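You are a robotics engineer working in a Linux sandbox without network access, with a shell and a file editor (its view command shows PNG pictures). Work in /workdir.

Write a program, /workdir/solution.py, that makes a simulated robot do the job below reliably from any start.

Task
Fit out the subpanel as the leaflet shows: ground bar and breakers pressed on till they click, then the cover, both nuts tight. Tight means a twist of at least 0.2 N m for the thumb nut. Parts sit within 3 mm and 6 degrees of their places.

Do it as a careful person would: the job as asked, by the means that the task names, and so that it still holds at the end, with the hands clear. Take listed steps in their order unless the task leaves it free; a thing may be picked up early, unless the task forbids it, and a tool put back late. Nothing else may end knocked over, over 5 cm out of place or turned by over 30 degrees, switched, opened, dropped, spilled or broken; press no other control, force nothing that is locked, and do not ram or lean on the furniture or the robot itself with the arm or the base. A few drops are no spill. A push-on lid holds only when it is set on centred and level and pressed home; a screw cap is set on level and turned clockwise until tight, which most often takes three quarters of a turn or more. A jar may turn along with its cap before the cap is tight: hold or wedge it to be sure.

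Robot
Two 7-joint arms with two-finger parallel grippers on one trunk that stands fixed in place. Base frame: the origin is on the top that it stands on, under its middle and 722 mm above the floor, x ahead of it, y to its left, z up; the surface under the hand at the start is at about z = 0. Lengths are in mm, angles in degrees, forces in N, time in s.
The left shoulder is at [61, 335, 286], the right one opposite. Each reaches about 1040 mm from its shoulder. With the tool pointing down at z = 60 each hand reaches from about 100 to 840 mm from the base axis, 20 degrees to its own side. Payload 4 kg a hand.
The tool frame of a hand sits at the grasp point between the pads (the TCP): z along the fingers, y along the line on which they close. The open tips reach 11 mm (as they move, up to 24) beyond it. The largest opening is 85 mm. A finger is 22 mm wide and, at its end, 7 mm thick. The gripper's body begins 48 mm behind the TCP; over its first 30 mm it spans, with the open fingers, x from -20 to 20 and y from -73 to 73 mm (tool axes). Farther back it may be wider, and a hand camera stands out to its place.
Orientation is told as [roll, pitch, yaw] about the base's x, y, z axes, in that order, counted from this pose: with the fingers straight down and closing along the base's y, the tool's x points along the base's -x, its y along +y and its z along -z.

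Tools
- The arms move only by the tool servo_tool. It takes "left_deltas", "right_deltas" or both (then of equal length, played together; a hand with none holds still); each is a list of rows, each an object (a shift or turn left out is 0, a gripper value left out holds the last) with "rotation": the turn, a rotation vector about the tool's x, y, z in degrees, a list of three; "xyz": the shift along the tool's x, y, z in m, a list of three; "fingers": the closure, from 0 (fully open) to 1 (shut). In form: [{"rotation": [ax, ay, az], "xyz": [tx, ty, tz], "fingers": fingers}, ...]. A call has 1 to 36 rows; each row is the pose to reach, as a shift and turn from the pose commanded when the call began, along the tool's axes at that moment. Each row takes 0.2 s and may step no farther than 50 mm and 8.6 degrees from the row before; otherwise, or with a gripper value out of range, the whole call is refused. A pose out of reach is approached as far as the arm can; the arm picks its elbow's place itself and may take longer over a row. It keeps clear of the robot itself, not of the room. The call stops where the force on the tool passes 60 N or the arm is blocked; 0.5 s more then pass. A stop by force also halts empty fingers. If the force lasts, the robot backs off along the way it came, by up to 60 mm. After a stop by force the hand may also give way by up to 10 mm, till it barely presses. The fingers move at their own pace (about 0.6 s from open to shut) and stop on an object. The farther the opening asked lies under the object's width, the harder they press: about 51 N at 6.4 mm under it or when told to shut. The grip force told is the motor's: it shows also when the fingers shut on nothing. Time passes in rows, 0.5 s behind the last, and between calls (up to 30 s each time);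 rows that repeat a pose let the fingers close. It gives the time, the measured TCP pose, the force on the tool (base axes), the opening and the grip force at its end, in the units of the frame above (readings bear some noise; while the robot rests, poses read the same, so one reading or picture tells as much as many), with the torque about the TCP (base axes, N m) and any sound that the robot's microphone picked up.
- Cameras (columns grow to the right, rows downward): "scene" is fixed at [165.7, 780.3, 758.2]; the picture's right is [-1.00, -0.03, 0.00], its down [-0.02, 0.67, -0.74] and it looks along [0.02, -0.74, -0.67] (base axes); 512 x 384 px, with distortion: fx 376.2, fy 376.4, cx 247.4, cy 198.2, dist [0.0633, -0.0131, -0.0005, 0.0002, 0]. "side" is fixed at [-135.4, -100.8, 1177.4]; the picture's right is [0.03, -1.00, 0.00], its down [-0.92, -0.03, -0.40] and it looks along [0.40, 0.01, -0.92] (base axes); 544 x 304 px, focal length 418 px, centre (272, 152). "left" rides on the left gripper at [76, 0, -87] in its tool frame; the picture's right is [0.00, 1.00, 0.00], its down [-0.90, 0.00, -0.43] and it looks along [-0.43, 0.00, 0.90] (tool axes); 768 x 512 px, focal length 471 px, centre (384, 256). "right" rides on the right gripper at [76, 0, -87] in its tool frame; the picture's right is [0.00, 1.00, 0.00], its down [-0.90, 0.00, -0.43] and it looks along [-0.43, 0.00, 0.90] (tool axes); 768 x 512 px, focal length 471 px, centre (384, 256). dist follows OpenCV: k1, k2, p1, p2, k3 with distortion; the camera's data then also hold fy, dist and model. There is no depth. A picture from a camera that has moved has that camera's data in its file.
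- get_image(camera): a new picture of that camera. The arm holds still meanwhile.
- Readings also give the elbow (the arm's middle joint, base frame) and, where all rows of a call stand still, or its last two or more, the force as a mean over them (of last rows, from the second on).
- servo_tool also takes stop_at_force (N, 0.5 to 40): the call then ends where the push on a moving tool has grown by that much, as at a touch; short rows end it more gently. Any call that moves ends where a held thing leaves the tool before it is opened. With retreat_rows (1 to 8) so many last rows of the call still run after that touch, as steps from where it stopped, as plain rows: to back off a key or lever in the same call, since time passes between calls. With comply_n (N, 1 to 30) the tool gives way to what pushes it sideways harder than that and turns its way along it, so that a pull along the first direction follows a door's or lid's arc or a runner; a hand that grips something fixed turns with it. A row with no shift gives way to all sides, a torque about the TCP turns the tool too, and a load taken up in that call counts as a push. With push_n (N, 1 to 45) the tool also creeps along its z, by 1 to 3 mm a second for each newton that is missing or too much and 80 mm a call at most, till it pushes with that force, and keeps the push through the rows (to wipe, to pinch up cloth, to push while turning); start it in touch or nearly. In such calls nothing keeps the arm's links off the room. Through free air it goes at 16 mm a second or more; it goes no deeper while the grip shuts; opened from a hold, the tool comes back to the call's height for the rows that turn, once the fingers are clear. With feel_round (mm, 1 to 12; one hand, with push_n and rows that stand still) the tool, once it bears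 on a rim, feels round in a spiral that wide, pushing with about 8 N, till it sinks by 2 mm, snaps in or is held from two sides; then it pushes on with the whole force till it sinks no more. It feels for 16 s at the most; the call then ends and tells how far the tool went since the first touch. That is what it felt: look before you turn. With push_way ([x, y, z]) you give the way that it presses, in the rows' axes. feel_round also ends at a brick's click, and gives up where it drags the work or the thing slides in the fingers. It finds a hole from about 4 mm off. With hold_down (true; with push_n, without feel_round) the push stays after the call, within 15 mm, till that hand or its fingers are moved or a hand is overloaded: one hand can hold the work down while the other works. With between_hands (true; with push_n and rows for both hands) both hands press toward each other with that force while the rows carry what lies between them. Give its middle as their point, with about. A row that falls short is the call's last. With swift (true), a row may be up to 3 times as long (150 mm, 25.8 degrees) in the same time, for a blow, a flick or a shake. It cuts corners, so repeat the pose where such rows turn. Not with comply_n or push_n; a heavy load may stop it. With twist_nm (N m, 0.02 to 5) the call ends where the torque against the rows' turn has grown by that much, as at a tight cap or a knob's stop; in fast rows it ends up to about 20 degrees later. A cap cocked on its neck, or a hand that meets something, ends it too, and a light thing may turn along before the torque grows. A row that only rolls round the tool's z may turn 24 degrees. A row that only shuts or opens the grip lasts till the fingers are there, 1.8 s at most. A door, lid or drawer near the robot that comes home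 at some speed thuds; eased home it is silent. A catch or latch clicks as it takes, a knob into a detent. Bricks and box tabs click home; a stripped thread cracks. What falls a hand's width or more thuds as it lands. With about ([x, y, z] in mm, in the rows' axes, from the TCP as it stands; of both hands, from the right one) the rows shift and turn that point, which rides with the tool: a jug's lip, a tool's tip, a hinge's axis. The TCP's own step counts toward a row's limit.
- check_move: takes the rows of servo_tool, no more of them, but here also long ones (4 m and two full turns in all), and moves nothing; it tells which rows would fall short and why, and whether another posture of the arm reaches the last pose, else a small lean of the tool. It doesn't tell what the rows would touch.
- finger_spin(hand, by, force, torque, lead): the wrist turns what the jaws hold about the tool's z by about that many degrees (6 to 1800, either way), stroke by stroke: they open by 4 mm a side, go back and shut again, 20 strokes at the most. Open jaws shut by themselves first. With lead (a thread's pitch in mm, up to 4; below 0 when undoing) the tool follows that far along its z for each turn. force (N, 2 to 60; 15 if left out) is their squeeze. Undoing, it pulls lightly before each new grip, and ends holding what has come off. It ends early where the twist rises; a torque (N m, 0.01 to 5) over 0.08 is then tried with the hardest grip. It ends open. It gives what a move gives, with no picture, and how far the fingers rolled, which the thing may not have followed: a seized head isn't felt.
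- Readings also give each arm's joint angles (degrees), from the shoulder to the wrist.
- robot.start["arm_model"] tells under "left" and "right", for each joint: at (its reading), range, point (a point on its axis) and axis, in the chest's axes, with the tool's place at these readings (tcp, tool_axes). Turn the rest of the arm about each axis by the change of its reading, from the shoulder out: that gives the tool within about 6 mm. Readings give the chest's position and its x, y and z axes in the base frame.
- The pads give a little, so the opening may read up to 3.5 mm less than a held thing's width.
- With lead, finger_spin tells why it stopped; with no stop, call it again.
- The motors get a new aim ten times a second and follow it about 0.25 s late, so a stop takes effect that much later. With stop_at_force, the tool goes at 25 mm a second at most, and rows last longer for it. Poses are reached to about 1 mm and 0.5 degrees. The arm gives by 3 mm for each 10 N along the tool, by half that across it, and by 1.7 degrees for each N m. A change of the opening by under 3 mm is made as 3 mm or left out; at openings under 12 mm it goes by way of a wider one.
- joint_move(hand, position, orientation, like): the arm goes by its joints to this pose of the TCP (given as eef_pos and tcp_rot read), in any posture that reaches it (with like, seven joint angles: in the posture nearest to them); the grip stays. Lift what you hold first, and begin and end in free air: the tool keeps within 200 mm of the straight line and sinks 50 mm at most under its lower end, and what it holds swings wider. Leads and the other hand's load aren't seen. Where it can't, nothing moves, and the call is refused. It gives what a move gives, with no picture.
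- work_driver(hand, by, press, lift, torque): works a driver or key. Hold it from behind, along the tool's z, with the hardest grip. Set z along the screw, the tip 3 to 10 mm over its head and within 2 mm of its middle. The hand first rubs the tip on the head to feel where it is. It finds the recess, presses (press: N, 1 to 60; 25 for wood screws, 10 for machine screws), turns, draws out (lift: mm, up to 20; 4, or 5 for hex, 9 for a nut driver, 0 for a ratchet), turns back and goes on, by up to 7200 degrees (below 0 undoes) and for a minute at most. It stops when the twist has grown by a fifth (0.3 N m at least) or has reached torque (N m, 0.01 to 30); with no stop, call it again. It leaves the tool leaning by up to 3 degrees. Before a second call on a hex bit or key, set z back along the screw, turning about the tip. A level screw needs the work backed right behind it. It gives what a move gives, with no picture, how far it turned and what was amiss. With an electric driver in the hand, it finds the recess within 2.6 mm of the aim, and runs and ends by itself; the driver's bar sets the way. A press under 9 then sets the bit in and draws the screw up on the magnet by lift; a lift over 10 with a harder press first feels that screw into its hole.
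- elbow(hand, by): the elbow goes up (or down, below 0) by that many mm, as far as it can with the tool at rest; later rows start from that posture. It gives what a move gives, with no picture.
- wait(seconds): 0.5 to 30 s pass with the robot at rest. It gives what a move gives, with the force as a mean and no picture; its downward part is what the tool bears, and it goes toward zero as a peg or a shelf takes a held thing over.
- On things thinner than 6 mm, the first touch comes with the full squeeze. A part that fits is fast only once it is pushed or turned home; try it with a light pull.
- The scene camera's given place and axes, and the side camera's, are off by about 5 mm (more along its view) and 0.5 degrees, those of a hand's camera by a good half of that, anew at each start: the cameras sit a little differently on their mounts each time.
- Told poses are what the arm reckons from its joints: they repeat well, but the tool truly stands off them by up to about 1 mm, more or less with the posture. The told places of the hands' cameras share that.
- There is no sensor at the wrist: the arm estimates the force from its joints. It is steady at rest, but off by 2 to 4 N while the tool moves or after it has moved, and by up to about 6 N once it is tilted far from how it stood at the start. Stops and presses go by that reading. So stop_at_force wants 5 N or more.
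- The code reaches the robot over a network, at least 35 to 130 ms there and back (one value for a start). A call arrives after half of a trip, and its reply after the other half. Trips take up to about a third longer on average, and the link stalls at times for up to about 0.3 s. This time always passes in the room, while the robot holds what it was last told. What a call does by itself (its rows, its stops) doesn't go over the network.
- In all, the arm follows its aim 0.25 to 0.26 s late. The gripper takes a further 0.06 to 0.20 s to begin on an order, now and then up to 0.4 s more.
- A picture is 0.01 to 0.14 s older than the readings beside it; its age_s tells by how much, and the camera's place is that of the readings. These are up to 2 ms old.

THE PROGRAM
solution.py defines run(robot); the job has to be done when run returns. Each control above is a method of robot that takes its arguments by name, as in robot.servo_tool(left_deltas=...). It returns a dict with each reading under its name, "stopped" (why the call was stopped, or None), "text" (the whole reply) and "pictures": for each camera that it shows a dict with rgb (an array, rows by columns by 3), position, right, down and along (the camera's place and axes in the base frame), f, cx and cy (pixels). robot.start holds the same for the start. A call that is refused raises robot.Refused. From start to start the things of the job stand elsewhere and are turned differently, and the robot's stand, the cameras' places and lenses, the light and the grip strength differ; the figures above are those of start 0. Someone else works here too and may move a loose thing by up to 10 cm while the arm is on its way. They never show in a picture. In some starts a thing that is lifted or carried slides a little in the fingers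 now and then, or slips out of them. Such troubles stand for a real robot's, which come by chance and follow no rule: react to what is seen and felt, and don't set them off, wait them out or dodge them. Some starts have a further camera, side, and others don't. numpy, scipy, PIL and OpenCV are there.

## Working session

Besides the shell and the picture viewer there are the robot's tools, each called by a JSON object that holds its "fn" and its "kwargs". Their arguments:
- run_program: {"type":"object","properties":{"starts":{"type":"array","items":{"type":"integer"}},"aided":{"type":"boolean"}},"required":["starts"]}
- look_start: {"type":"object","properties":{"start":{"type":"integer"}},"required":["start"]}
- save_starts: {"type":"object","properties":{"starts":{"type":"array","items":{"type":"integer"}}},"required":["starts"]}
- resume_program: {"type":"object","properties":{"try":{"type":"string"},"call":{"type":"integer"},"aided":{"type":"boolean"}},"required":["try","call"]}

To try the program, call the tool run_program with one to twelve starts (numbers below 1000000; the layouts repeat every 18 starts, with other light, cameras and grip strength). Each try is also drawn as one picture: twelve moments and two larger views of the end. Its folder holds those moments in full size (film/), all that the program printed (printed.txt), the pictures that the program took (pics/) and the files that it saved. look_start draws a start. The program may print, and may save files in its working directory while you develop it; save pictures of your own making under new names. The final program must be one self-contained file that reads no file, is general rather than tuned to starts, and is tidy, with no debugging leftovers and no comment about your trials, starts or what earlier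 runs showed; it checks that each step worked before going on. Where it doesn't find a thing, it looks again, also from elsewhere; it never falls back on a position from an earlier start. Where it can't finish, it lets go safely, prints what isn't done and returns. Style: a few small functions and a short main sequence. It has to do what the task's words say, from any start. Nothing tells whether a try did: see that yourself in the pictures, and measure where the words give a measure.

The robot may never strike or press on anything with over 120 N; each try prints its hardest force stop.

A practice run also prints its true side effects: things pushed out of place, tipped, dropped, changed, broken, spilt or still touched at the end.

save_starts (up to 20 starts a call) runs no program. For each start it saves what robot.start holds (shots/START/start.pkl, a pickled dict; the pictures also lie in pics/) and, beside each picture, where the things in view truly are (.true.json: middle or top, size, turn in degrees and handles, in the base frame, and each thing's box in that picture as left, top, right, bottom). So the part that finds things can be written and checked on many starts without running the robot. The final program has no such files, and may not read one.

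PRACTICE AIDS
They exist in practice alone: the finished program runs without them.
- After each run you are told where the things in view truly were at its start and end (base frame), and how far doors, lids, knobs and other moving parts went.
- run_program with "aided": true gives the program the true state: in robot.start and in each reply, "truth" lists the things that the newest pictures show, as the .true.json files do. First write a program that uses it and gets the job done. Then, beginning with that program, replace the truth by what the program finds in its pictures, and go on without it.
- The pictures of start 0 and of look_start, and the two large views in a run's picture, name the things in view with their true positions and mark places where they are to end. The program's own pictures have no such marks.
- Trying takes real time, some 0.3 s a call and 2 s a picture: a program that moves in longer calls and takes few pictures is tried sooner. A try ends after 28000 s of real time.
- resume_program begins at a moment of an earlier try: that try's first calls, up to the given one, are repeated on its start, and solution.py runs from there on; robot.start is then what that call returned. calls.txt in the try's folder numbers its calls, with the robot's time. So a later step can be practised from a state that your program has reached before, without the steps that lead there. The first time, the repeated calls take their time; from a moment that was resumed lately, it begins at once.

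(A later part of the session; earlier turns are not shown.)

{"fn": "run_program", "kwargs": {"starts": [1008,1009,1010,1011,1012,1013,1014,1015,1016,1017,1018,1019]}}

```text
start 1008: the program ran to its end; ended at 3401 s after 1442 calls; force stops 0; side effects: none; picture: runs/019_start1008/film.png
truly, at the start (base frame, mm): panel cover middle [303.0, -480.0, 24.0], turned 26.0 degrees; forty amp breaker middle [394.0, 351.0, 25.0], turned 162.0 degrees; twenty amp breaker middle [270.0, -8.0, 37.0], turned 68.0 degrees; twenty amp breaker middle [134.0, 32.0, 12.0], turned 96.0 degrees; fifteen amp breaker middle [453.0, -34.0, 12.0], turned -130.0 degrees; twenty amp breaker middle [288.0, 377.0, 12.0], turned -79.0 degrees; fifteen amp breaker middle [134.0, 181.0, 12.0], turned 170.0 degrees; fifteen amp breaker middle [333.0, 146.0, 12.0], turned -135.0 degrees; ground bar middle [516.0, 103.0, 8.0], turned 116.0 degrees; thumb nut middle [531.0, 210.0, 9.0], turned -15.0 degrees; thumb nut middle [397.0, 245.0, 9.0], turned -66.0 degrees; subpanel leaflet middle [670.0, -195.0, 133.0], turned -94.0 degrees; batten rest middle [364.0, -507.0, 6.0], turned -63.0 degrees
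truly, at the end (base frame, mm): panel cover middle [303.0, -480.0, 24.0], turned 26.0 degrees; forty amp breaker middle [394.0, 351.0, 25.0], turned 162.0 degrees; twenty amp breaker middle [270.0, -8.0, 37.0], turned 68.0 degrees; twenty amp breaker middle [134.0, 32.0, 12.0], turned 96.0 degrees; fifteen amp breaker middle [453.0, -34.0, 12.0], turned -130.0 degrees; twenty amp breaker middle [288.0, 377.0, 12.0], turned -79.0 degrees; fifteen amp breaker middle [134.0, 181.0, 12.0], turned 170.0 degrees; fifteen amp breaker middle [333.0, 146.0, 12.0], turned -135.0 degrees; ground bar middle [364.0, -113.0, 20.0], turned -86.0 degrees; thumb nut middle [531.0, 210.0, 9.0], turned -15.0 degrees; thumb nut middle [397.0, 245.0, 9.0], turned -66.0 degrees
abort time

start 1009: the program ran to its end; ended at 2403 s after 1123 calls; force stops 0; side effects: none; picture: runs/019_start1009/film.png
truly, at the start (base frame, mm): panel cover middle [217.0, -579.0, 20.0], turned 138.0 degrees; forty amp breaker middle [145.0, 196.0, 25.0], turned 20.0 degrees; twenty amp breaker middle [241.0, 304.0, 12.0], turned 161.0 degrees; twenty amp breaker middle [360.0, 67.0, 12.0], turned 95.0 degrees; fifteen amp breaker middle [133.0, -16.0, 12.0], turned -83.0 degrees; twenty amp breaker middle [231.0, 27.0, 12.0], turned 89.0 degrees; fifteen amp breaker middle [331.0, 179.0, 12.0], turned 146.0 degrees; fifteen amp breaker middle [477.0, 180.0, 12.0], turned -32.0 degrees; ground bar middle [400.0, 313.0, 8.0], turned -176.0 degrees; thumb nut middle [562.0, -32.0, 9.0], turned 75.0 degrees; thumb nut middle [429.0, -29.0, 9.0], turned -22.0 degrees; subpanel leaflet middle [546.0, -290.0, 133.0], turned -80.0 degrees
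truly, at the end (base frame, mm): panel cover middle [300.0, -180.0, 78.0], turned -90.0 degrees; forty amp breaker middle [274.0, -104.0, 53.0], turned -90.0 degrees; twenty amp breaker middle [274.0, -142.0, 53.0], turned -90.0 degrees; twenty amp breaker middle [274.0, -218.0, 53.0], turned -90.0 degrees; fifteen amp breaker middle [274.0, -269.0, 53.0], turned -90.0 degrees; twenty amp breaker middle [274.0, -167.0, 53.0], turned -90.0 degrees; fifteen amp breaker middle [274.0, -193.0, 53.0], turned -90.0 degrees; fifteen amp breaker middle [274.0, -243.0, 53.0], turned -90.0 degrees; ground bar middle [350.0, -180.0, 20.0], turned -90.0 degrees; thumb nut middle [300.0, -51.0, 77.0], turned -120.0 degrees; thumb nut middle [300.0, -309.0, 77.0], turned 128.0 degrees
The subpanel is fitted out. 2397.4

start 1010: the program ran to its end; ended at 330 s after 122 calls; force stops 0; side effects: none; picture: runs/019_start1010/film.png
truly, at the start (base frame, mm): panel cover middle [323.0, -477.0, 20.0], turned -75.0 degrees; forty amp breaker middle [496.0, 195.0, 25.0], turned 152.0 degrees; twenty amp breaker middle [286.0, 340.0, 12.0], turned -135.0 degrees; twenty amp breaker middle [429.0, 355.0, 12.0], turned 121.0 degrees; fifteen amp breaker middle [22.0, 109.0, 12.0], turned 8.0 degrees; twenty amp breaker middle [383.0, 7.0, 12.0], turned -90.0 degrees; fifteen amp breaker middle [387.0, 168.0, 12.0], turned 35.0 degrees; fifteen amp breaker middle [19.0, 217.0, 12.0], turned 81.0 degrees; ground bar middle [426.0, -118.0, 8.0], turned -32.0 degrees; thumb nut middle [116.0, 105.0, 9.0], turned 18.0 degrees; thumb nut middle [450.0, 67.0, 9.0], turned 160.0 degrees; subpanel leaflet middle [617.0, -196.0, 133.0], turned -85.0 degrees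; batten rest middle [334.0, -449.0, 6.0], turned -96.0 degrees
truly, at the end (base frame, mm): panel cover middle [323.0, -477.0, 20.0], turned -75.0 degrees; forty amp breaker middle [496.0, 195.0, 25.0], turned 152.0 degrees; twenty amp breaker middle [286.0, 340.0, 12.0], turned -135.0 degrees; twenty amp breaker middle [429.0, 355.0, 12.0], turned 121.0 degrees; fifteen amp breaker middle [22.0, 109.0, 12.0], turned 8.0 degrees; twenty amp breaker middle [383.0, 7.0, 12.0], turned -90.0 degrees; fifteen amp breaker middle [387.0, 168.0, 12.0], turned 35.0 degrees; fifteen amp breaker middle [19.0, 217.0, 12.0], turned 81.0 degrees; ground bar middle [370.0, -190.0, 8.0], turned 96.0 degrees; thumb nut middle [116.0, 105.0, 9.0], turned 18.0 degrees; thumb nut middle [450.0, 67.0, 9.0], turned 160.0 degrees
Not done: no ground bar can be reached; not fitted: ground bar, 40 A breaker, 20 A breaker, 20 A breaker, 20 A breaker, 15 A breaker, 15 A breaker, 15 A breaker, cover, thumb nut, thumb nut 318.7

start 1011: the program ran to its end; ended at 2128 s after 1009 calls; force stops 0; side effects: none; picture: runs/019_start1011/film.png
truly, at the start (base frame, mm): panel cover middle [318.0, -605.0, 21.0], turned 111.0 degrees; forty amp breaker middle [342.0, -53.0, 25.0], turned 137.0 degrees; twenty amp breaker middle [596.0, 36.0, 12.0], turned -62.0 degrees; twenty amp breaker middle [70.0, 108.0, 12.0], turned 163.0 degrees; fifteen amp breaker middle [470.0, -148.0, 12.0], turned -100.0 degrees; twenty amp breaker middle [91.0, -94.0, 12.0], turned 180.0 degrees; fifteen amp breaker middle [391.0, 87.0, 12.0], turned -105.0 degrees; fifteen amp breaker middle [240.0, 158.0, 12.0], turned -85.0 degrees; ground bar middle [241.0, 17.0, 8.0],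 turned 77.0 degrees; thumb nut middle [213.0, -102.0, 9.0], turned 123.0 degrees; thumb nut middle [462.0, -26.0, 9.0], turned -168.0 degrees; subpanel leaflet middle [669.0, -320.0, 133.0], turned -95.0 degrees; batten rest middle [327.0, -542.0, 6.0], turned -65.0 degrees
truly, at the end (base frame, mm): panel cover middle [300.0, -281.0, 78.0], turned -90.0 degrees; forty amp breaker middle [274.0, -204.0, 53.0], turned -90.0 degrees; twenty amp breaker middle [274.0, -267.0, 53.0], turned -90.0 degrees; twenty amp breaker middle [274.0, -318.0, 53.0], turned -90.0 degrees; fifteen amp breaker middle [274.0, -293.0, 53.0], turned -90.0 degrees; twenty amp breaker middle [274.0, -242.0, 53.0], turned -90.0 degrees; fifteen amp breaker middle [274.0, -343.0, 53.0], turned -90.0 degrees; fifteen amp breaker middle [274.0, -369.0, 53.0], turned -90.0 degrees; ground bar middle [350.0, -280.0, 20.0], turned -90.0 degrees; thumb nut middle [300.0, -151.0, 77.0], turned -45.0 degrees; thumb nut middle [300.0, -409.0, 77.0], turned 67.0 degrees
The subpanel is fitted out. 2122.3

start 1012: the program ran to its end; ended at 3400 s after 1672 calls; force stops 0; side effects: none; picture: runs/019_start1012/film.png
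truly, at the start (base frame, mm): panel cover middle [363.0, -372.0, 22.0], turned 3.0 degrees; forty amp breaker middle [473.0, 452.0, 25.0], turned 137.0 degrees; twenty amp breaker middle [470.0, 113.0, 12.0], turned -75.0 degrees; twenty amp breaker middle [449.0, -98.0, 12.0], turned -116.0 degrees; fifteen amp breaker middle [260.0, 275.0, 12.0], turned -22.0 degrees; twenty amp breaker middle [483.0, 319.0, 12.0], turned -29.0 degrees; fifteen amp breaker middle [602.0, 193.0, 12.0], turned 1.0 degrees; fifteen amp breaker middle [284.0, 445.0, 12.0], turned 27.0 degrees; ground bar middle [120.0, 205.0, 8.0], turned -124.0 degrees; thumb nut middle [276.0, 172.0, 9.0], turned -34.0 degrees; thumb nut middle [374.0, 125.0, 9.0], turned 112.0 degrees; subpanel leaflet middle [660.0, -92.0, 133.0], turned -86.0 degrees; batten rest middle [410.0, -391.0, 6.0], turned -87.0 degrees
truly, at the end (base frame, mm): panel cover middle [300.0, -80.0, 78.0], turned -90.0 degrees; forty amp breaker middle [274.0, -4.0, 53.0], turned -90.0 degrees; twenty amp breaker middle [274.0, -118.0, 53.0], turned -90.0 degrees; twenty amp breaker middle [274.0, -42.0, 53.0], turned -90.0 degrees; fifteen amp breaker middle [274.0, -93.0, 53.0], turned -90.0 degrees; twenty amp breaker middle [274.0, -67.0, 53.0], turned -90.0 degrees; fifteen amp breaker middle [274.0, -143.0, 53.0], turned -90.0 degrees; fifteen amp breaker middle [274.0, -169.0, 53.0], turned -90.0 degrees; ground bar middle [350.0, -80.0, 20.0], turned -90.0 degrees; thumb nut middle [300.0, 49.0, 77.0], turned -172.0 degrees; thumb nut middle [309.0, -7.0, 77.0], turned -33.0 degrees; batten rest middle [410.0, -391.0, 6.0], turned -87.0 degrees
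abort time

start 1013: the program ran to its end; ended at 1469 s after 658 calls; force stops 0; side effects: none; picture: runs/019_start1013/film.png
truly, at the start (base frame, mm): panel cover middle [314.0, -500.0, 23.0], turned -176.0 degrees; forty amp breaker middle [157.0, 207.0, 25.0], turned 45.0 degrees; twenty amp breaker middle [524.0, 130.0, 12.0], turned 4.0 degrees; twenty amp breaker middle [381.0, 181.0, 12.0], turned 82.0 degrees; fifteen amp breaker middle [184.0, 61.0, 12.0], turned 117.0 degrees; twenty amp breaker middle [454.0, 2.0, 12.0], turned 159.0 degrees; fifteen amp breaker middle [313.0, 62.0, 12.0], turned -44.0 degrees; fifteen amp breaker middle [363.0, 301.0, 12.0], turned -34.0 degrees; ground bar middle [575.0, 246.0, 8.0], turned 158.0 degrees; thumb nut middle [191.0, 340.0, 9.0], turned 146.0 degrees; thumb nut middle [291.0, 161.0, 9.0], turned -36.0 degrees; subpanel leaflet middle [647.0, -232.0, 133.0], turned -91.0 degrees; batten rest middle [373.0, -449.0, 6.0], turned -78.0 degrees
truly, at the end (base frame, mm): panel cover middle [314.0, -500.0, 23.0], turned -176.0 degrees; forty amp breaker middle [274.0, -104.0, 53.0], turned -90.0 degrees; twenty amp breaker middle [274.0, -167.0, 53.0], turned -90.0 degrees; twenty amp breaker middle [274.0, -142.0, 53.0], turned -90.0 degrees; fifteen amp breaker middle [348.0, -284.0, 38.0], turned 163.0 degrees; twenty amp breaker middle [274.0, -218.0, 53.0], turned -90.0 degrees; fifteen amp breaker middle [274.0, -193.0, 53.0], turned -90.0 degrees; fifteen amp breaker middle [363.0, 301.0, 12.0], turned -34.0 degrees; ground bar middle [350.0, -180.0, 20.0], turned 90.0 degrees; thumb nut middle [191.0, 340.0, 9.0], turned 146.0 degrees; thumb nut middle [291.0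, 161.0, 9.0], turned -36.0 degrees
Not done: no 15 A breaker can be reached; not fitted: 15 A breaker, 15 A breaker, cover, thumb nut, thumb nut 1453.6

start 1014: the program ran to its end; ended at 2829 s after 1121 calls; force stops 0; side effects: none; picture: runs/019_start1014/film.png
truly, at the start (base frame, mm): panel cover middle [321.0, -248.0, 21.0], turned -78.0 degrees; forty amp breaker middle [410.0, 658.0, 25.0], turned -90.0 degrees; twenty amp breaker middle [264.0, 643.0, 12.0], turned -6.0 degrees; twenty amp breaker middle [105.0, 441.0, 12.0], turned -162.0 degrees; fifteen amp breaker middle [153.0, 557.0, 12.0], turned -74.0 degrees; twenty amp breaker middle [406.0, 392.0, 12.0], turned 167.0 degrees; fifteen amp breaker middle [110.0, 217.0, 12.0], turned -9.0 degrees; fifteen amp breaker middle [584.0, 408.0, 12.0], turned 88.0 degrees; ground bar middle [462.0, 125.0, 8.0], turned 43.0 degrees; thumb nut middle [165.0, 296.0, 9.0], turned -122.0 degrees; thumb nut middle [343.0, 309.0, 9.0], turned -4.0 degrees; subpanel leaflet middle [646.0, 61.0, 133.0], turned -90.0 degrees; batten rest middle [369.0, -195.0, 6.0], turned -81.0 degrees
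truly, at the end (base frame, mm): panel cover middle [321.0, -248.0, 21.0], turned -78.0 degrees; forty amp breaker middle [410.0, 658.0, 25.0], turned -90.0 degrees; twenty amp breaker middle [264.0, 643.0, 12.0], turned -6.0 degrees; twenty amp breaker middle [105.0, 441.0, 12.0], turned -162.0 degrees; fifteen amp breaker middle [153.0, 557.0, 12.0], turned -74.0 degrees; twenty amp breaker middle [406.0, 392.0, 12.0], turned 167.0 degrees; fifteen amp breaker middle [110.0, 217.0, 12.0], turned -9.0 degrees; fifteen amp breaker middle [584.0, 408.0, 12.0], turned 88.0 degrees; ground bar middle [348.0, 119.0, 21.0], turned -68.0 degrees; thumb nut middle [165.0, 296.0, 9.0], turned -122.0 degrees; thumb nut middle [343.0, 309.0, 9.0], turned -4.0 degrees
Not done: the fingers missed the ground bar; not fitted: ground bar, 40 A breaker, 20 A breaker, 20 A breaker, 20 A breaker, 15 A breaker, 15 A breaker, 15 A breaker, cover, thumb nut, thumb nut 2823.7

start 1015: the program ran to its end; ended at 2081 s after 998 calls; force stops 0; side effects: none; picture: runs/019_start1015/film.png
truly, at the start (base frame, mm): panel cover middle [265.0, -302.0, 23.0], turned 106.0 degrees; forty amp breaker middle [355.0, 469.0, 25.0], turned -168.0 degrees; twenty amp breaker middle [528.0, 290.0, 12.0], turned -115.0 degrees; twenty amp breaker middle [260.0, 181.0, 37.0], turned -85.0 degrees; fifteen amp breaker middle [382.0, 352.0, 12.0], turned -52.0 degrees; twenty amp breaker middle [219.0, 408.0, 12.0], turned -23.0 degrees; fifteen amp breaker middle [477.0, 182.0, 12.0], turned 96.0 degrees; fifteen amp breaker middle [501.0, 106.0, 12.0], turned 173.0 degrees; ground bar middle [99.0, 179.0, 8.0], turned 126.0 degrees; thumb nut middle [275.0, 538.0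, 9.0], turned -119.0 degrees; thumb nut middle [366.0, 234.0, 9.0], turned -19.0 degrees; subpanel leaflet middle [677.0, -50.0, 133.0], turned -89.0 degrees
truly, at the end (base frame, mm): panel cover middle [299.0, 20.0, 78.0], turned -90.0 degrees; forty amp breaker middle [274.0, 96.0, 53.0], turned -90.0 degrees; twenty amp breaker middle [274.0, 33.0, 53.0], turned -90.0 degrees; twenty amp breaker middle [274.0, 58.0, 53.0], turned -90.0 degrees; fifteen amp breaker middle [274.0, -43.0, 53.0], turned -90.0 degrees; twenty amp breaker middle [274.0, -18.0, 53.0], turned -90.0 degrees; fifteen amp breaker middle [274.0, 7.0, 53.0], turned -90.0 degrees; fifteen amp breaker middle [274.0, -69.0, 53.0], turned -90.0 degrees; ground bar middle [350.0, 20.0, 20.0], turned -90.0 degrees; thumb nut middle [300.0, -109.0, 77.0], turned 95.0 degrees; thumb nut middle [300.0, 149.0, 77.0], turned 80.0 degrees
The subpanel is fitted out. 2076.6

start 1016: the program ran to its end; ended at 2634 s after 1019 calls; force stops 0; side effects: none; picture: runs/019_start1016/film.png
truly, at the start (base frame, mm): panel cover middle [881.0, -68.0, 19.0], turned 3.0 degrees; forty amp breaker middle [183.0, -45.0, 25.0], turned -110.0 degrees; twenty amp breaker middle [118.0, -202.0, 12.0], turned 167.0 degrees; twenty amp breaker middle [406.0, -226.0, 12.0], turned -66.0 degrees; fifteen amp breaker middle [575.0, 152.0, 12.0], turned -109.0 degrees; twenty amp breaker middle [375.0, 65.0, 12.0], turned -83.0 degrees; fifteen amp breaker middle [112.0, 202.0, 12.0], turned -68.0 degrees; fifteen amp breaker middle [368.0, 339.0, 12.0], turned 90.0 degrees; ground bar middle [253.0, 99.0, 8.0], turned 159.0 degrees; thumb nut middle [98.0, 10.0, 9.0], turned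 -92.0 degrees; thumb nut middle [80.0, -117.0, 9.0], turned 165.0 degrees; subpanel leaflet middle [651.0, 336.0, 133.0], turned -4.0 degrees
truly, at the end (base frame, mm): panel cover middle [881.0, -68.0, 19.0], turned 3.0 degrees; forty amp breaker middle [183.0, -45.0, 25.0], turned -110.0 degrees; twenty amp breaker middle [118.0, -202.0, 12.0], turned 167.0 degrees; twenty amp breaker middle [406.0, -226.0, 12.0], turned -66.0 degrees; fifteen amp breaker middle [575.0, 152.0, 12.0], turned -109.0 degrees; twenty amp breaker middle [375.0, 65.0, 12.0], turned -83.0 degrees; fifteen amp breaker middle [112.0, 202.0, 12.0], turned -68.0 degrees; fifteen amp breaker middle [368.0, 339.0, 12.0], turned 90.0 degrees; ground bar middle [580.0, 50.0, 21.0], turned 0.0 degrees; thumb nut middle [98.0, 10.0, 9.0], turned -92.0 degrees; thumb nut middle [80.0, -117.0, 9.0], turned 165.0 degrees
Not done: no ground bar is to be seen; not fitted: ground bar, 40 A breaker, 20 A breaker, 20 A breaker, 20 A breaker, 15 A breaker, 15 A breaker, 15 A breaker, cover, thumb nut, thumb nut 2625.4

start 1017: the program ran to its end; ended at 2144 s after 993 calls; force stops 0; side effects: none; picture: runs/019_start1017/film.png
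truly, at the start (base frame, mm): panel cover middle [297.0, -412.0, 24.0], turned -159.0 degrees; forty amp breaker middle [211.0, 356.0, 25.0], turned 167.0 degrees; twenty amp breaker middle [333.0, 407.0, 12.0], turned -6.0 degrees; twenty amp breaker middle [477.0, -195.0, 12.0], turned -126.0 degrees; fifteen amp breaker middle [218.0, 219.0, 12.0], turned -20.0 degrees; twenty amp breaker middle [515.0, 177.0, 12.0], turned 83.0 degrees; fifteen amp breaker middle [486.0, 77.0, 12.0], turned 4.0 degrees; fifteen amp breaker middle [382.0, 185.0, 12.0], turned 76.0 degrees; ground bar middle [163.0, 73.0, 8.0], turned -50.0 degrees; thumb nut middle [326.0, 292.0, 9.0], turned 165.0 degrees; thumb nut middle [298.0, 150.0, 9.0], turned 164.0 degrees; subpanel leaflet middle [678.0, -39.0, 133.0], turned -91.0 degrees; batten rest middle [261.0, -349.0, 6.0], turned -65.0 degrees
truly, at the end (base frame, mm): panel cover middle [300.0, -81.0, 78.0], turned -90.0 degrees; forty amp breaker middle [274.0, -4.0, 53.0], turned -90.0 degrees; twenty amp breaker middle [274.0, -118.0, 53.0], turned -90.0 degrees; twenty amp breaker middle [274.0, -42.0, 53.0], turned -90.0 degrees; fifteen amp breaker middle [274.0, -169.0, 53.0], turned -90.0 degrees; twenty amp breaker middle [274.0, -67.0, 53.0], turned -90.0 degrees; fifteen amp breaker middle [274.0, -93.0, 53.0], turned -90.0 degrees; fifteen amp breaker middle [274.0, -143.0, 53.0], turned -90.0 degrees; ground bar middle [350.0, -80.0, 20.0], turned -90.0 degrees; thumb nut middle [300.0, -209.0, 77.0], turned 38.0 degrees; thumb nut middle [300.0, 49.0, 77.0], turned 55.0 degrees
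The subpanel is fitted out. 2138.1

start 1018: the program ran to its end; ended at 3401 s after 1685 calls; force stops 0; side effects: none; picture: runs/019_start1018/film.png
truly, at the start (base frame, mm): panel cover middle [486.0, -492.0, 24.0], turned -95.0 degrees; forty amp breaker middle [-36.0, 166.0, 25.0], turned 164.0 degrees; twenty amp breaker middle [305.0, 202.0, 12.0], turned -137.0 degrees; twenty amp breaker middle [181.0, 114.0, 12.0], turned -70.0 degrees; fifteen amp breaker middle [134.0, -15.0, 12.0], turned -166.0 degrees; twenty amp breaker middle [428.0, -64.0, 12.0], turned 72.0 degrees; fifteen amp breaker middle [106.0, 208.0, 12.0], turned -17.0 degrees; fifteen amp breaker middle [-81.0, -115.0, 12.0], turned -25.0 degrees; ground bar middle [318.0, 64.0, 8.0], turned -31.0 degrees; thumb nut middle [267.0, 1.0, 9.0], turned -61.0 degrees; thumb nut middle [130.0, -166.0, 9.0], turned 159.0 degrees; subpanel leaflet middle [650.0, 10.0, 133.0], turned -47.0 degrees; batten rest middle [502.0, -457.0, 6.0], turned -53.0 degrees
truly, at the end (base frame, mm): panel cover middle [341.0, -198.0, 78.0], turned -45.0 degrees; forty amp breaker middle [267.0, -162.0, 53.0], turned -45.0 degrees; twenty amp breaker middle [294.0, -189.0, 53.0], turned -45.0 degrees; twenty amp breaker middle [348.0, -243.0, 53.0], turned -45.0 degrees; fifteen amp breaker middle [330.0, -225.0, 53.0], turned -45.0 degrees; twenty amp breaker middle [312.0, -207.0, 53.0], turned -45.0 degrees; fifteen amp breaker middle [384.0, -279.0, 53.0], turned -45.0 degrees; fifteen amp breaker middle [366.0, -261.0, 53.0], turned -45.0 degrees; ground bar middle [375.0, -163.0, 20.0], turned -45.0 degrees; thumb nut middle [248.0, -107.0, 77.0], turned -125.0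 degrees; thumb nut middle [283.0, -164.0, 91.0], turned 96.0 degrees
abort time

start 1019: the program ran to its end; ended at 668 s after 319 calls; force stops 0; side effects: none; picture: runs/019_start1019/film.png
truly, at the start (base frame, mm): panel cover middle [268.0, -650.0, 21.0], turned -54.0 degrees; forty amp breaker middle [261.0, 67.0, 25.0], turned -83.0 degrees; twenty amp breaker middle [148.0, 200.0, 12.0], turned 95.0 degrees; twenty amp breaker middle [369.0, 27.0, 12.0], turned 141.0 degrees; fifteen amp breaker middle [159.0, 71.0, 12.0], turned 89.0 degrees; twenty amp breaker middle [450.0, 231.0, 12.0], turned -21.0 degrees; fifteen amp breaker middle [452.0, -319.0, 12.0], turned -146.0 degrees; fifteen amp breaker middle [536.0, 109.0, 12.0], turned 104.0 degrees; ground bar middle [459.0, -115.0, 8.0], turned -55.0 degrees; thumb nut middle [133.0, -90.0, 9.0], turned 67.0 degrees; thumb nut middle [486.0, -4.0, 9.0], turned -22.0 degrees; subpanel leaflet middle [665.0, -306.0, 133.0], turned -94.0 degrees; batten rest middle [338.0, -577.0, 6.0], turned -94.0 degrees
truly, at the end (base frame, mm): panel cover middle [268.0, -650.0, 21.0], turned -54.0 degrees; forty amp breaker middle [274.0, -204.0, 53.0], turned -90.0 degrees; twenty amp breaker middle [148.0, 200.0, 12.0], turned 95.0 degrees; twenty amp breaker middle [258.0, -274.0, 40.0], turned 0.0 degrees; fifteen amp breaker middle [159.0, 71.0, 12.0], turned 89.0 degrees; twenty amp breaker middle [450.0, 231.0, 12.0], turned -21.0 degrees; fifteen amp breaker middle [452.0, -319.0, 12.0], turned -146.0 degrees; fifteen amp breaker middle [536.0, 109.0, 12.0], turned 104.0 degrees; ground bar middle [350.0, -280.0, 20.0], turned -90.0 degrees; thumb nut middle [133.0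, -90.0, 9.0], turned 67.0 degrees; thumb nut middle [486.0, -4.0, 9.0], turned -22.0 degrees
Not done: no 20 A breaker can be reached; not fitted: 20 A breaker, 20 A breaker, 20 A breaker, 15 A breaker, 15 A breaker, 15 A breaker, cover, thumb nut, thumb nut 655.0
```

```bash
cd /workdir; wc -l src/*; cat runs/019_start1010/log.txt | tail -60 | cut -c1-220
```

```text
  164 src/a_geometry.py
   68 src/b_parts.py
  218 src/c_arm.py
  301 src/d_vision.py
  176 src/e_kinds.py
  147 src/f_hand.py
  258 src/g_bench.py
  142 src/h_plan.py
  337 src/i_job.py
   37 src/x_survey.py
   15 src/y_modes.py
   90 src/z_dev.py
 1953 total
   204 c85   pic 19 right
   204 c85   seen 20 A 0.66 d1.5; thum 0.80 d1.2; grou 0.94 d0.7;
   207 c86     servo r [464.5, -141.5, 134.2, 0.2, 29.9, -31.6] F [-0.5, 2.6, -1.8] T 0.03 w 47.9   
   208 c87     servo r [464.5, -141.4, 134.0, 0.2, 29.9, -32.1] F [-0.5, 2.3, -1.4] T -0.1 w 47.9   
   213 c88     servo r [437.3, -124.5, 28.3, 0.2, 29.9, -32.1] F [-0.9, 1.5, 0.0] T -0.01 w 47.9 {'stop_at_force': 10}  
   214 c89     servo r [437.4, -124.5, 28.5, 0.2, 29.9, -32.1] F [-0.8, 1.4, 0.1] T -0.01 w 0.0   
   215 c90     servo r [437.4, -124.5, 28.5, 0.2, 29.9, -32.1] F [-0.8, 1.5, 0.1] T 0.0 w 48.3   
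   215 c90 PRINT Setback: the fingers missed the ground bar.
   218 c91     servo r [437.2, -124.6, 129.2, 0.2, 29.9, -32.1] F [0.6, 0.4, -1.4] T 0.05 w 48.3   
   218 c91 PLAN ground bar right w32 sp16 lean 30/60 cost 855 [435.5, -104.4, 7.6, 90.0, 0.0, -32.1] ->  [168.4, 198.4, 60.4, -135.0, -90.0, 0.0] cpu 24
   243 c92     servo r [437.1, -124.6, 129.1, 0.2, 29.9, -32.1] F [0.5, 0.4, -1.5] T 0.06 w 48.3   
   244 c93     joint r [464.1, -141.7, 133.3, 0.2, 30.0, -32.1] F [-1.2, 1.9, -1.1] T 0.05 w 48.3   
   244 c94   pic 20 right
   244 c94   seen 20 A 0.65 d0.2; thum 0.82 d0.4; GONE grou [ 427. -118.    8.];
   244 c94 PRINT Setback: the ground bar does not lie as expected.
   244 c94 INSPECT [427.0, -118.0, 8.0] 3 ['grou']
   248 c95     servo r [463.8, -141.3, 133.4, 0.2, 29.9, -32.1] F [-1.3, 1.8, -1.0] T 0.04 w 85.0   
   250 c96     joint r [522.3, -145.5, 289.1, -0.0, 25.4, -59.9] F [-1.7, 1.3, -1.9] T -0.2 w 85.0   
   250 c97   pic 21 right
   250 c97   seen 20 A 0.56 d0.5; thum 0.88 d1.2; NEW grou 0.91 [ 410. -195.    8.];
   250 c97 PLAN ground bar right w32 sp16 lean 30/60 cost 694 [415.6, -179.6, 7.6, 90.0, 0.0, -19.9] ->  [466.4, -240.0, 60.4, 0.0, -90.0, 0.0] cpu 20
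   273 c98     servo r [522.1, -145.5, 288.6, 0.0, 25.5, -59.9] F [-1.6, 1.4, -1.8] T -0.18 w 48.3   
   275 c99     joint r [451.0, -209.3, 133.7, 0.2, 30.1, -19.7] F [-0.8, 1.6, 0.1] T 0.14 w 48.3   
   275 c100   pic 22 right
   275 c100   seen 20 A 0.62 d1.5; grou 0.95 d1.7;
   279 c101     servo r [451.2, -209.3, 134.0, 0.1, 30.1, -19.9] F [-0.8, 1.7, 0.1] T 0.15 w 48.3   
   280 c102     servo r [452.4, -210.4, 134.1, 0.1, 30.1, -19.9] F [-0.3, 1.4, 0.2] T 0.01 w 48.3   
   285 c103     servo r [423.0, -198.5, 28.4, 0.1, 30.1, -19.8] F [-0.1, 2.0, -1.0] T 0.11 w 48.3 {'stop_at_force': 10}  
   286 c104     servo r [423.0, -198.6, 28.7, 0.1, 30.1, -19.8] F [-0.2, 2.1, -1.2] T 0.2 w 32.3   
   288 c105     servo r [423.2, -199.4, 134.3, 0.1, 30.0, -19.9] F [0.4, 1.2, -2.1] T -0.1 w 32.3   
   288 c106   pic 23 right
   288 c106   HELD grou met 0.92 moved [0.2, 1.2, -1.3, -0.6, 0.5, 0.7]
   290 c107     joint r [428.7, -203.9, 143.3, 0.1, 30.1, -19.8] F [-0.2, 1.8, -2.1] T -0.01 w 32.3   
   292 c108     joint r [435.0, -208.0, 151.5, -26.5, 14.8, -44.1] F [-0.1, 1.6, -1.5] T 0.1 w 32.3   
   295 c109     joint r [440.4, -212.2, 159.6, -34.9, -14.5, -58.1] F [-0.2, 1.8, -1.8] T 0.11 w 32.3   
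   297 c110     joint r [446.8, -216.0, 193.1, -19.9, -45.5, -77.0] F [0.2, 2.0, -0.4] T 0.01 w 32.3   
   297 c110    REFUSED right the ground bar slipped out [42.0, 53.0, -0.0, 80.0, 36.0, 98.0, 31.0] [41.0, 53.0, -0.0, 80.0, 36.0, 98.0, 31.0] w 0.0
   297 c111 PRINT Setback: the ground bar slipped out.
   300 c112     servo r [451.5, -220.8, 176.9, -2.1, -60.4, -94.2] F [0.2, 2.6, -0.9] T 0.03 w 0.0   
   300 c112 INSPECT [452.0, -221.0, 177.0] 3 ['grou']
   302 c113     servo r [451.5, -220.8, 176.8, -2.1, -60.4, -94.2] F [0.3, 2.7, -0.9] T 0.02 w 84.7   
   304 c114     joint r [440.9, -221.2, 180.2, -1.3, -16.5, -119.1] F [-1.1, 1.4, -0.9] T 0.01 w 84.7   
   306 c115     joint r [504.1, -236.6, 288.8, 0.1, 25.5, -150.1] F [0.5, 1.2, 0.0] T -0.07 w 84.7   
   306 c116   pic 24 right
   306 c116   seen 20 A 0.62 d1.6; thum 0.86 d2.5; NEW grou 0.54 [ 373. -203.    8.];
   306 c116 PRINT Setback: no ground bar can be reached.
   306 c116 INSPECT [373.0, -203.0, 8.0] 3 ['grou']
   311 c117     joint r [425.8, -217.8, 289.2, 0.2, 25.6, -150.0] F [0.5, 0.5, -0.5] T -0.27 w 84.7   
   311 c118   pic 25 right
   311 c118   seen 20 A 0.71 d1.0; thum 0.87 d0.5; NEW grou 0.91 [ 371. -189.    8.];
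   311 c118 PRINT Setback: no ground bar can be reached.
   311 c118 INSPECT [371.0, -189.0, 8.0] 3 ['grou']
   319 c119     joint r [424.6, -204.1, 288.8, 0.2, 25.5, -150.0] F [0.4, 0.6, -0.5] T -0.05 w 84.7   
   319 c120   pic 26 right
   319 c120   seen 20 A 0.78 d0.3; thum 0.87 d0.4; NEW grou 0.89 [ 372. -189.    8.];
   319 c120 PRINT Setback: no ground bar can be reached.
   319 c120 PRINT Not done: no ground bar can be reached; not fitted: ground bar, 40 A breaker, 20 A breaker, 20 A breaker, 20 A breaker, 15 A breaker, 15 A breaker, 15 A breaker, cover, thumb nut, thumb nut
   327 c121     joint r [377.2, -260.6, 446.1, 4.7, 22.0, -148.5] F [-0.7, 1.8, -1.3] T -0.22 w 84.7   
   330 c122     joint r [227.8, -329.1, 578.4, 8.6, 18.3, -154.0] F [0.2, 1.2, -0.8] T -0.15 w 84.7   
   330 c122 END cpu 152.23
```

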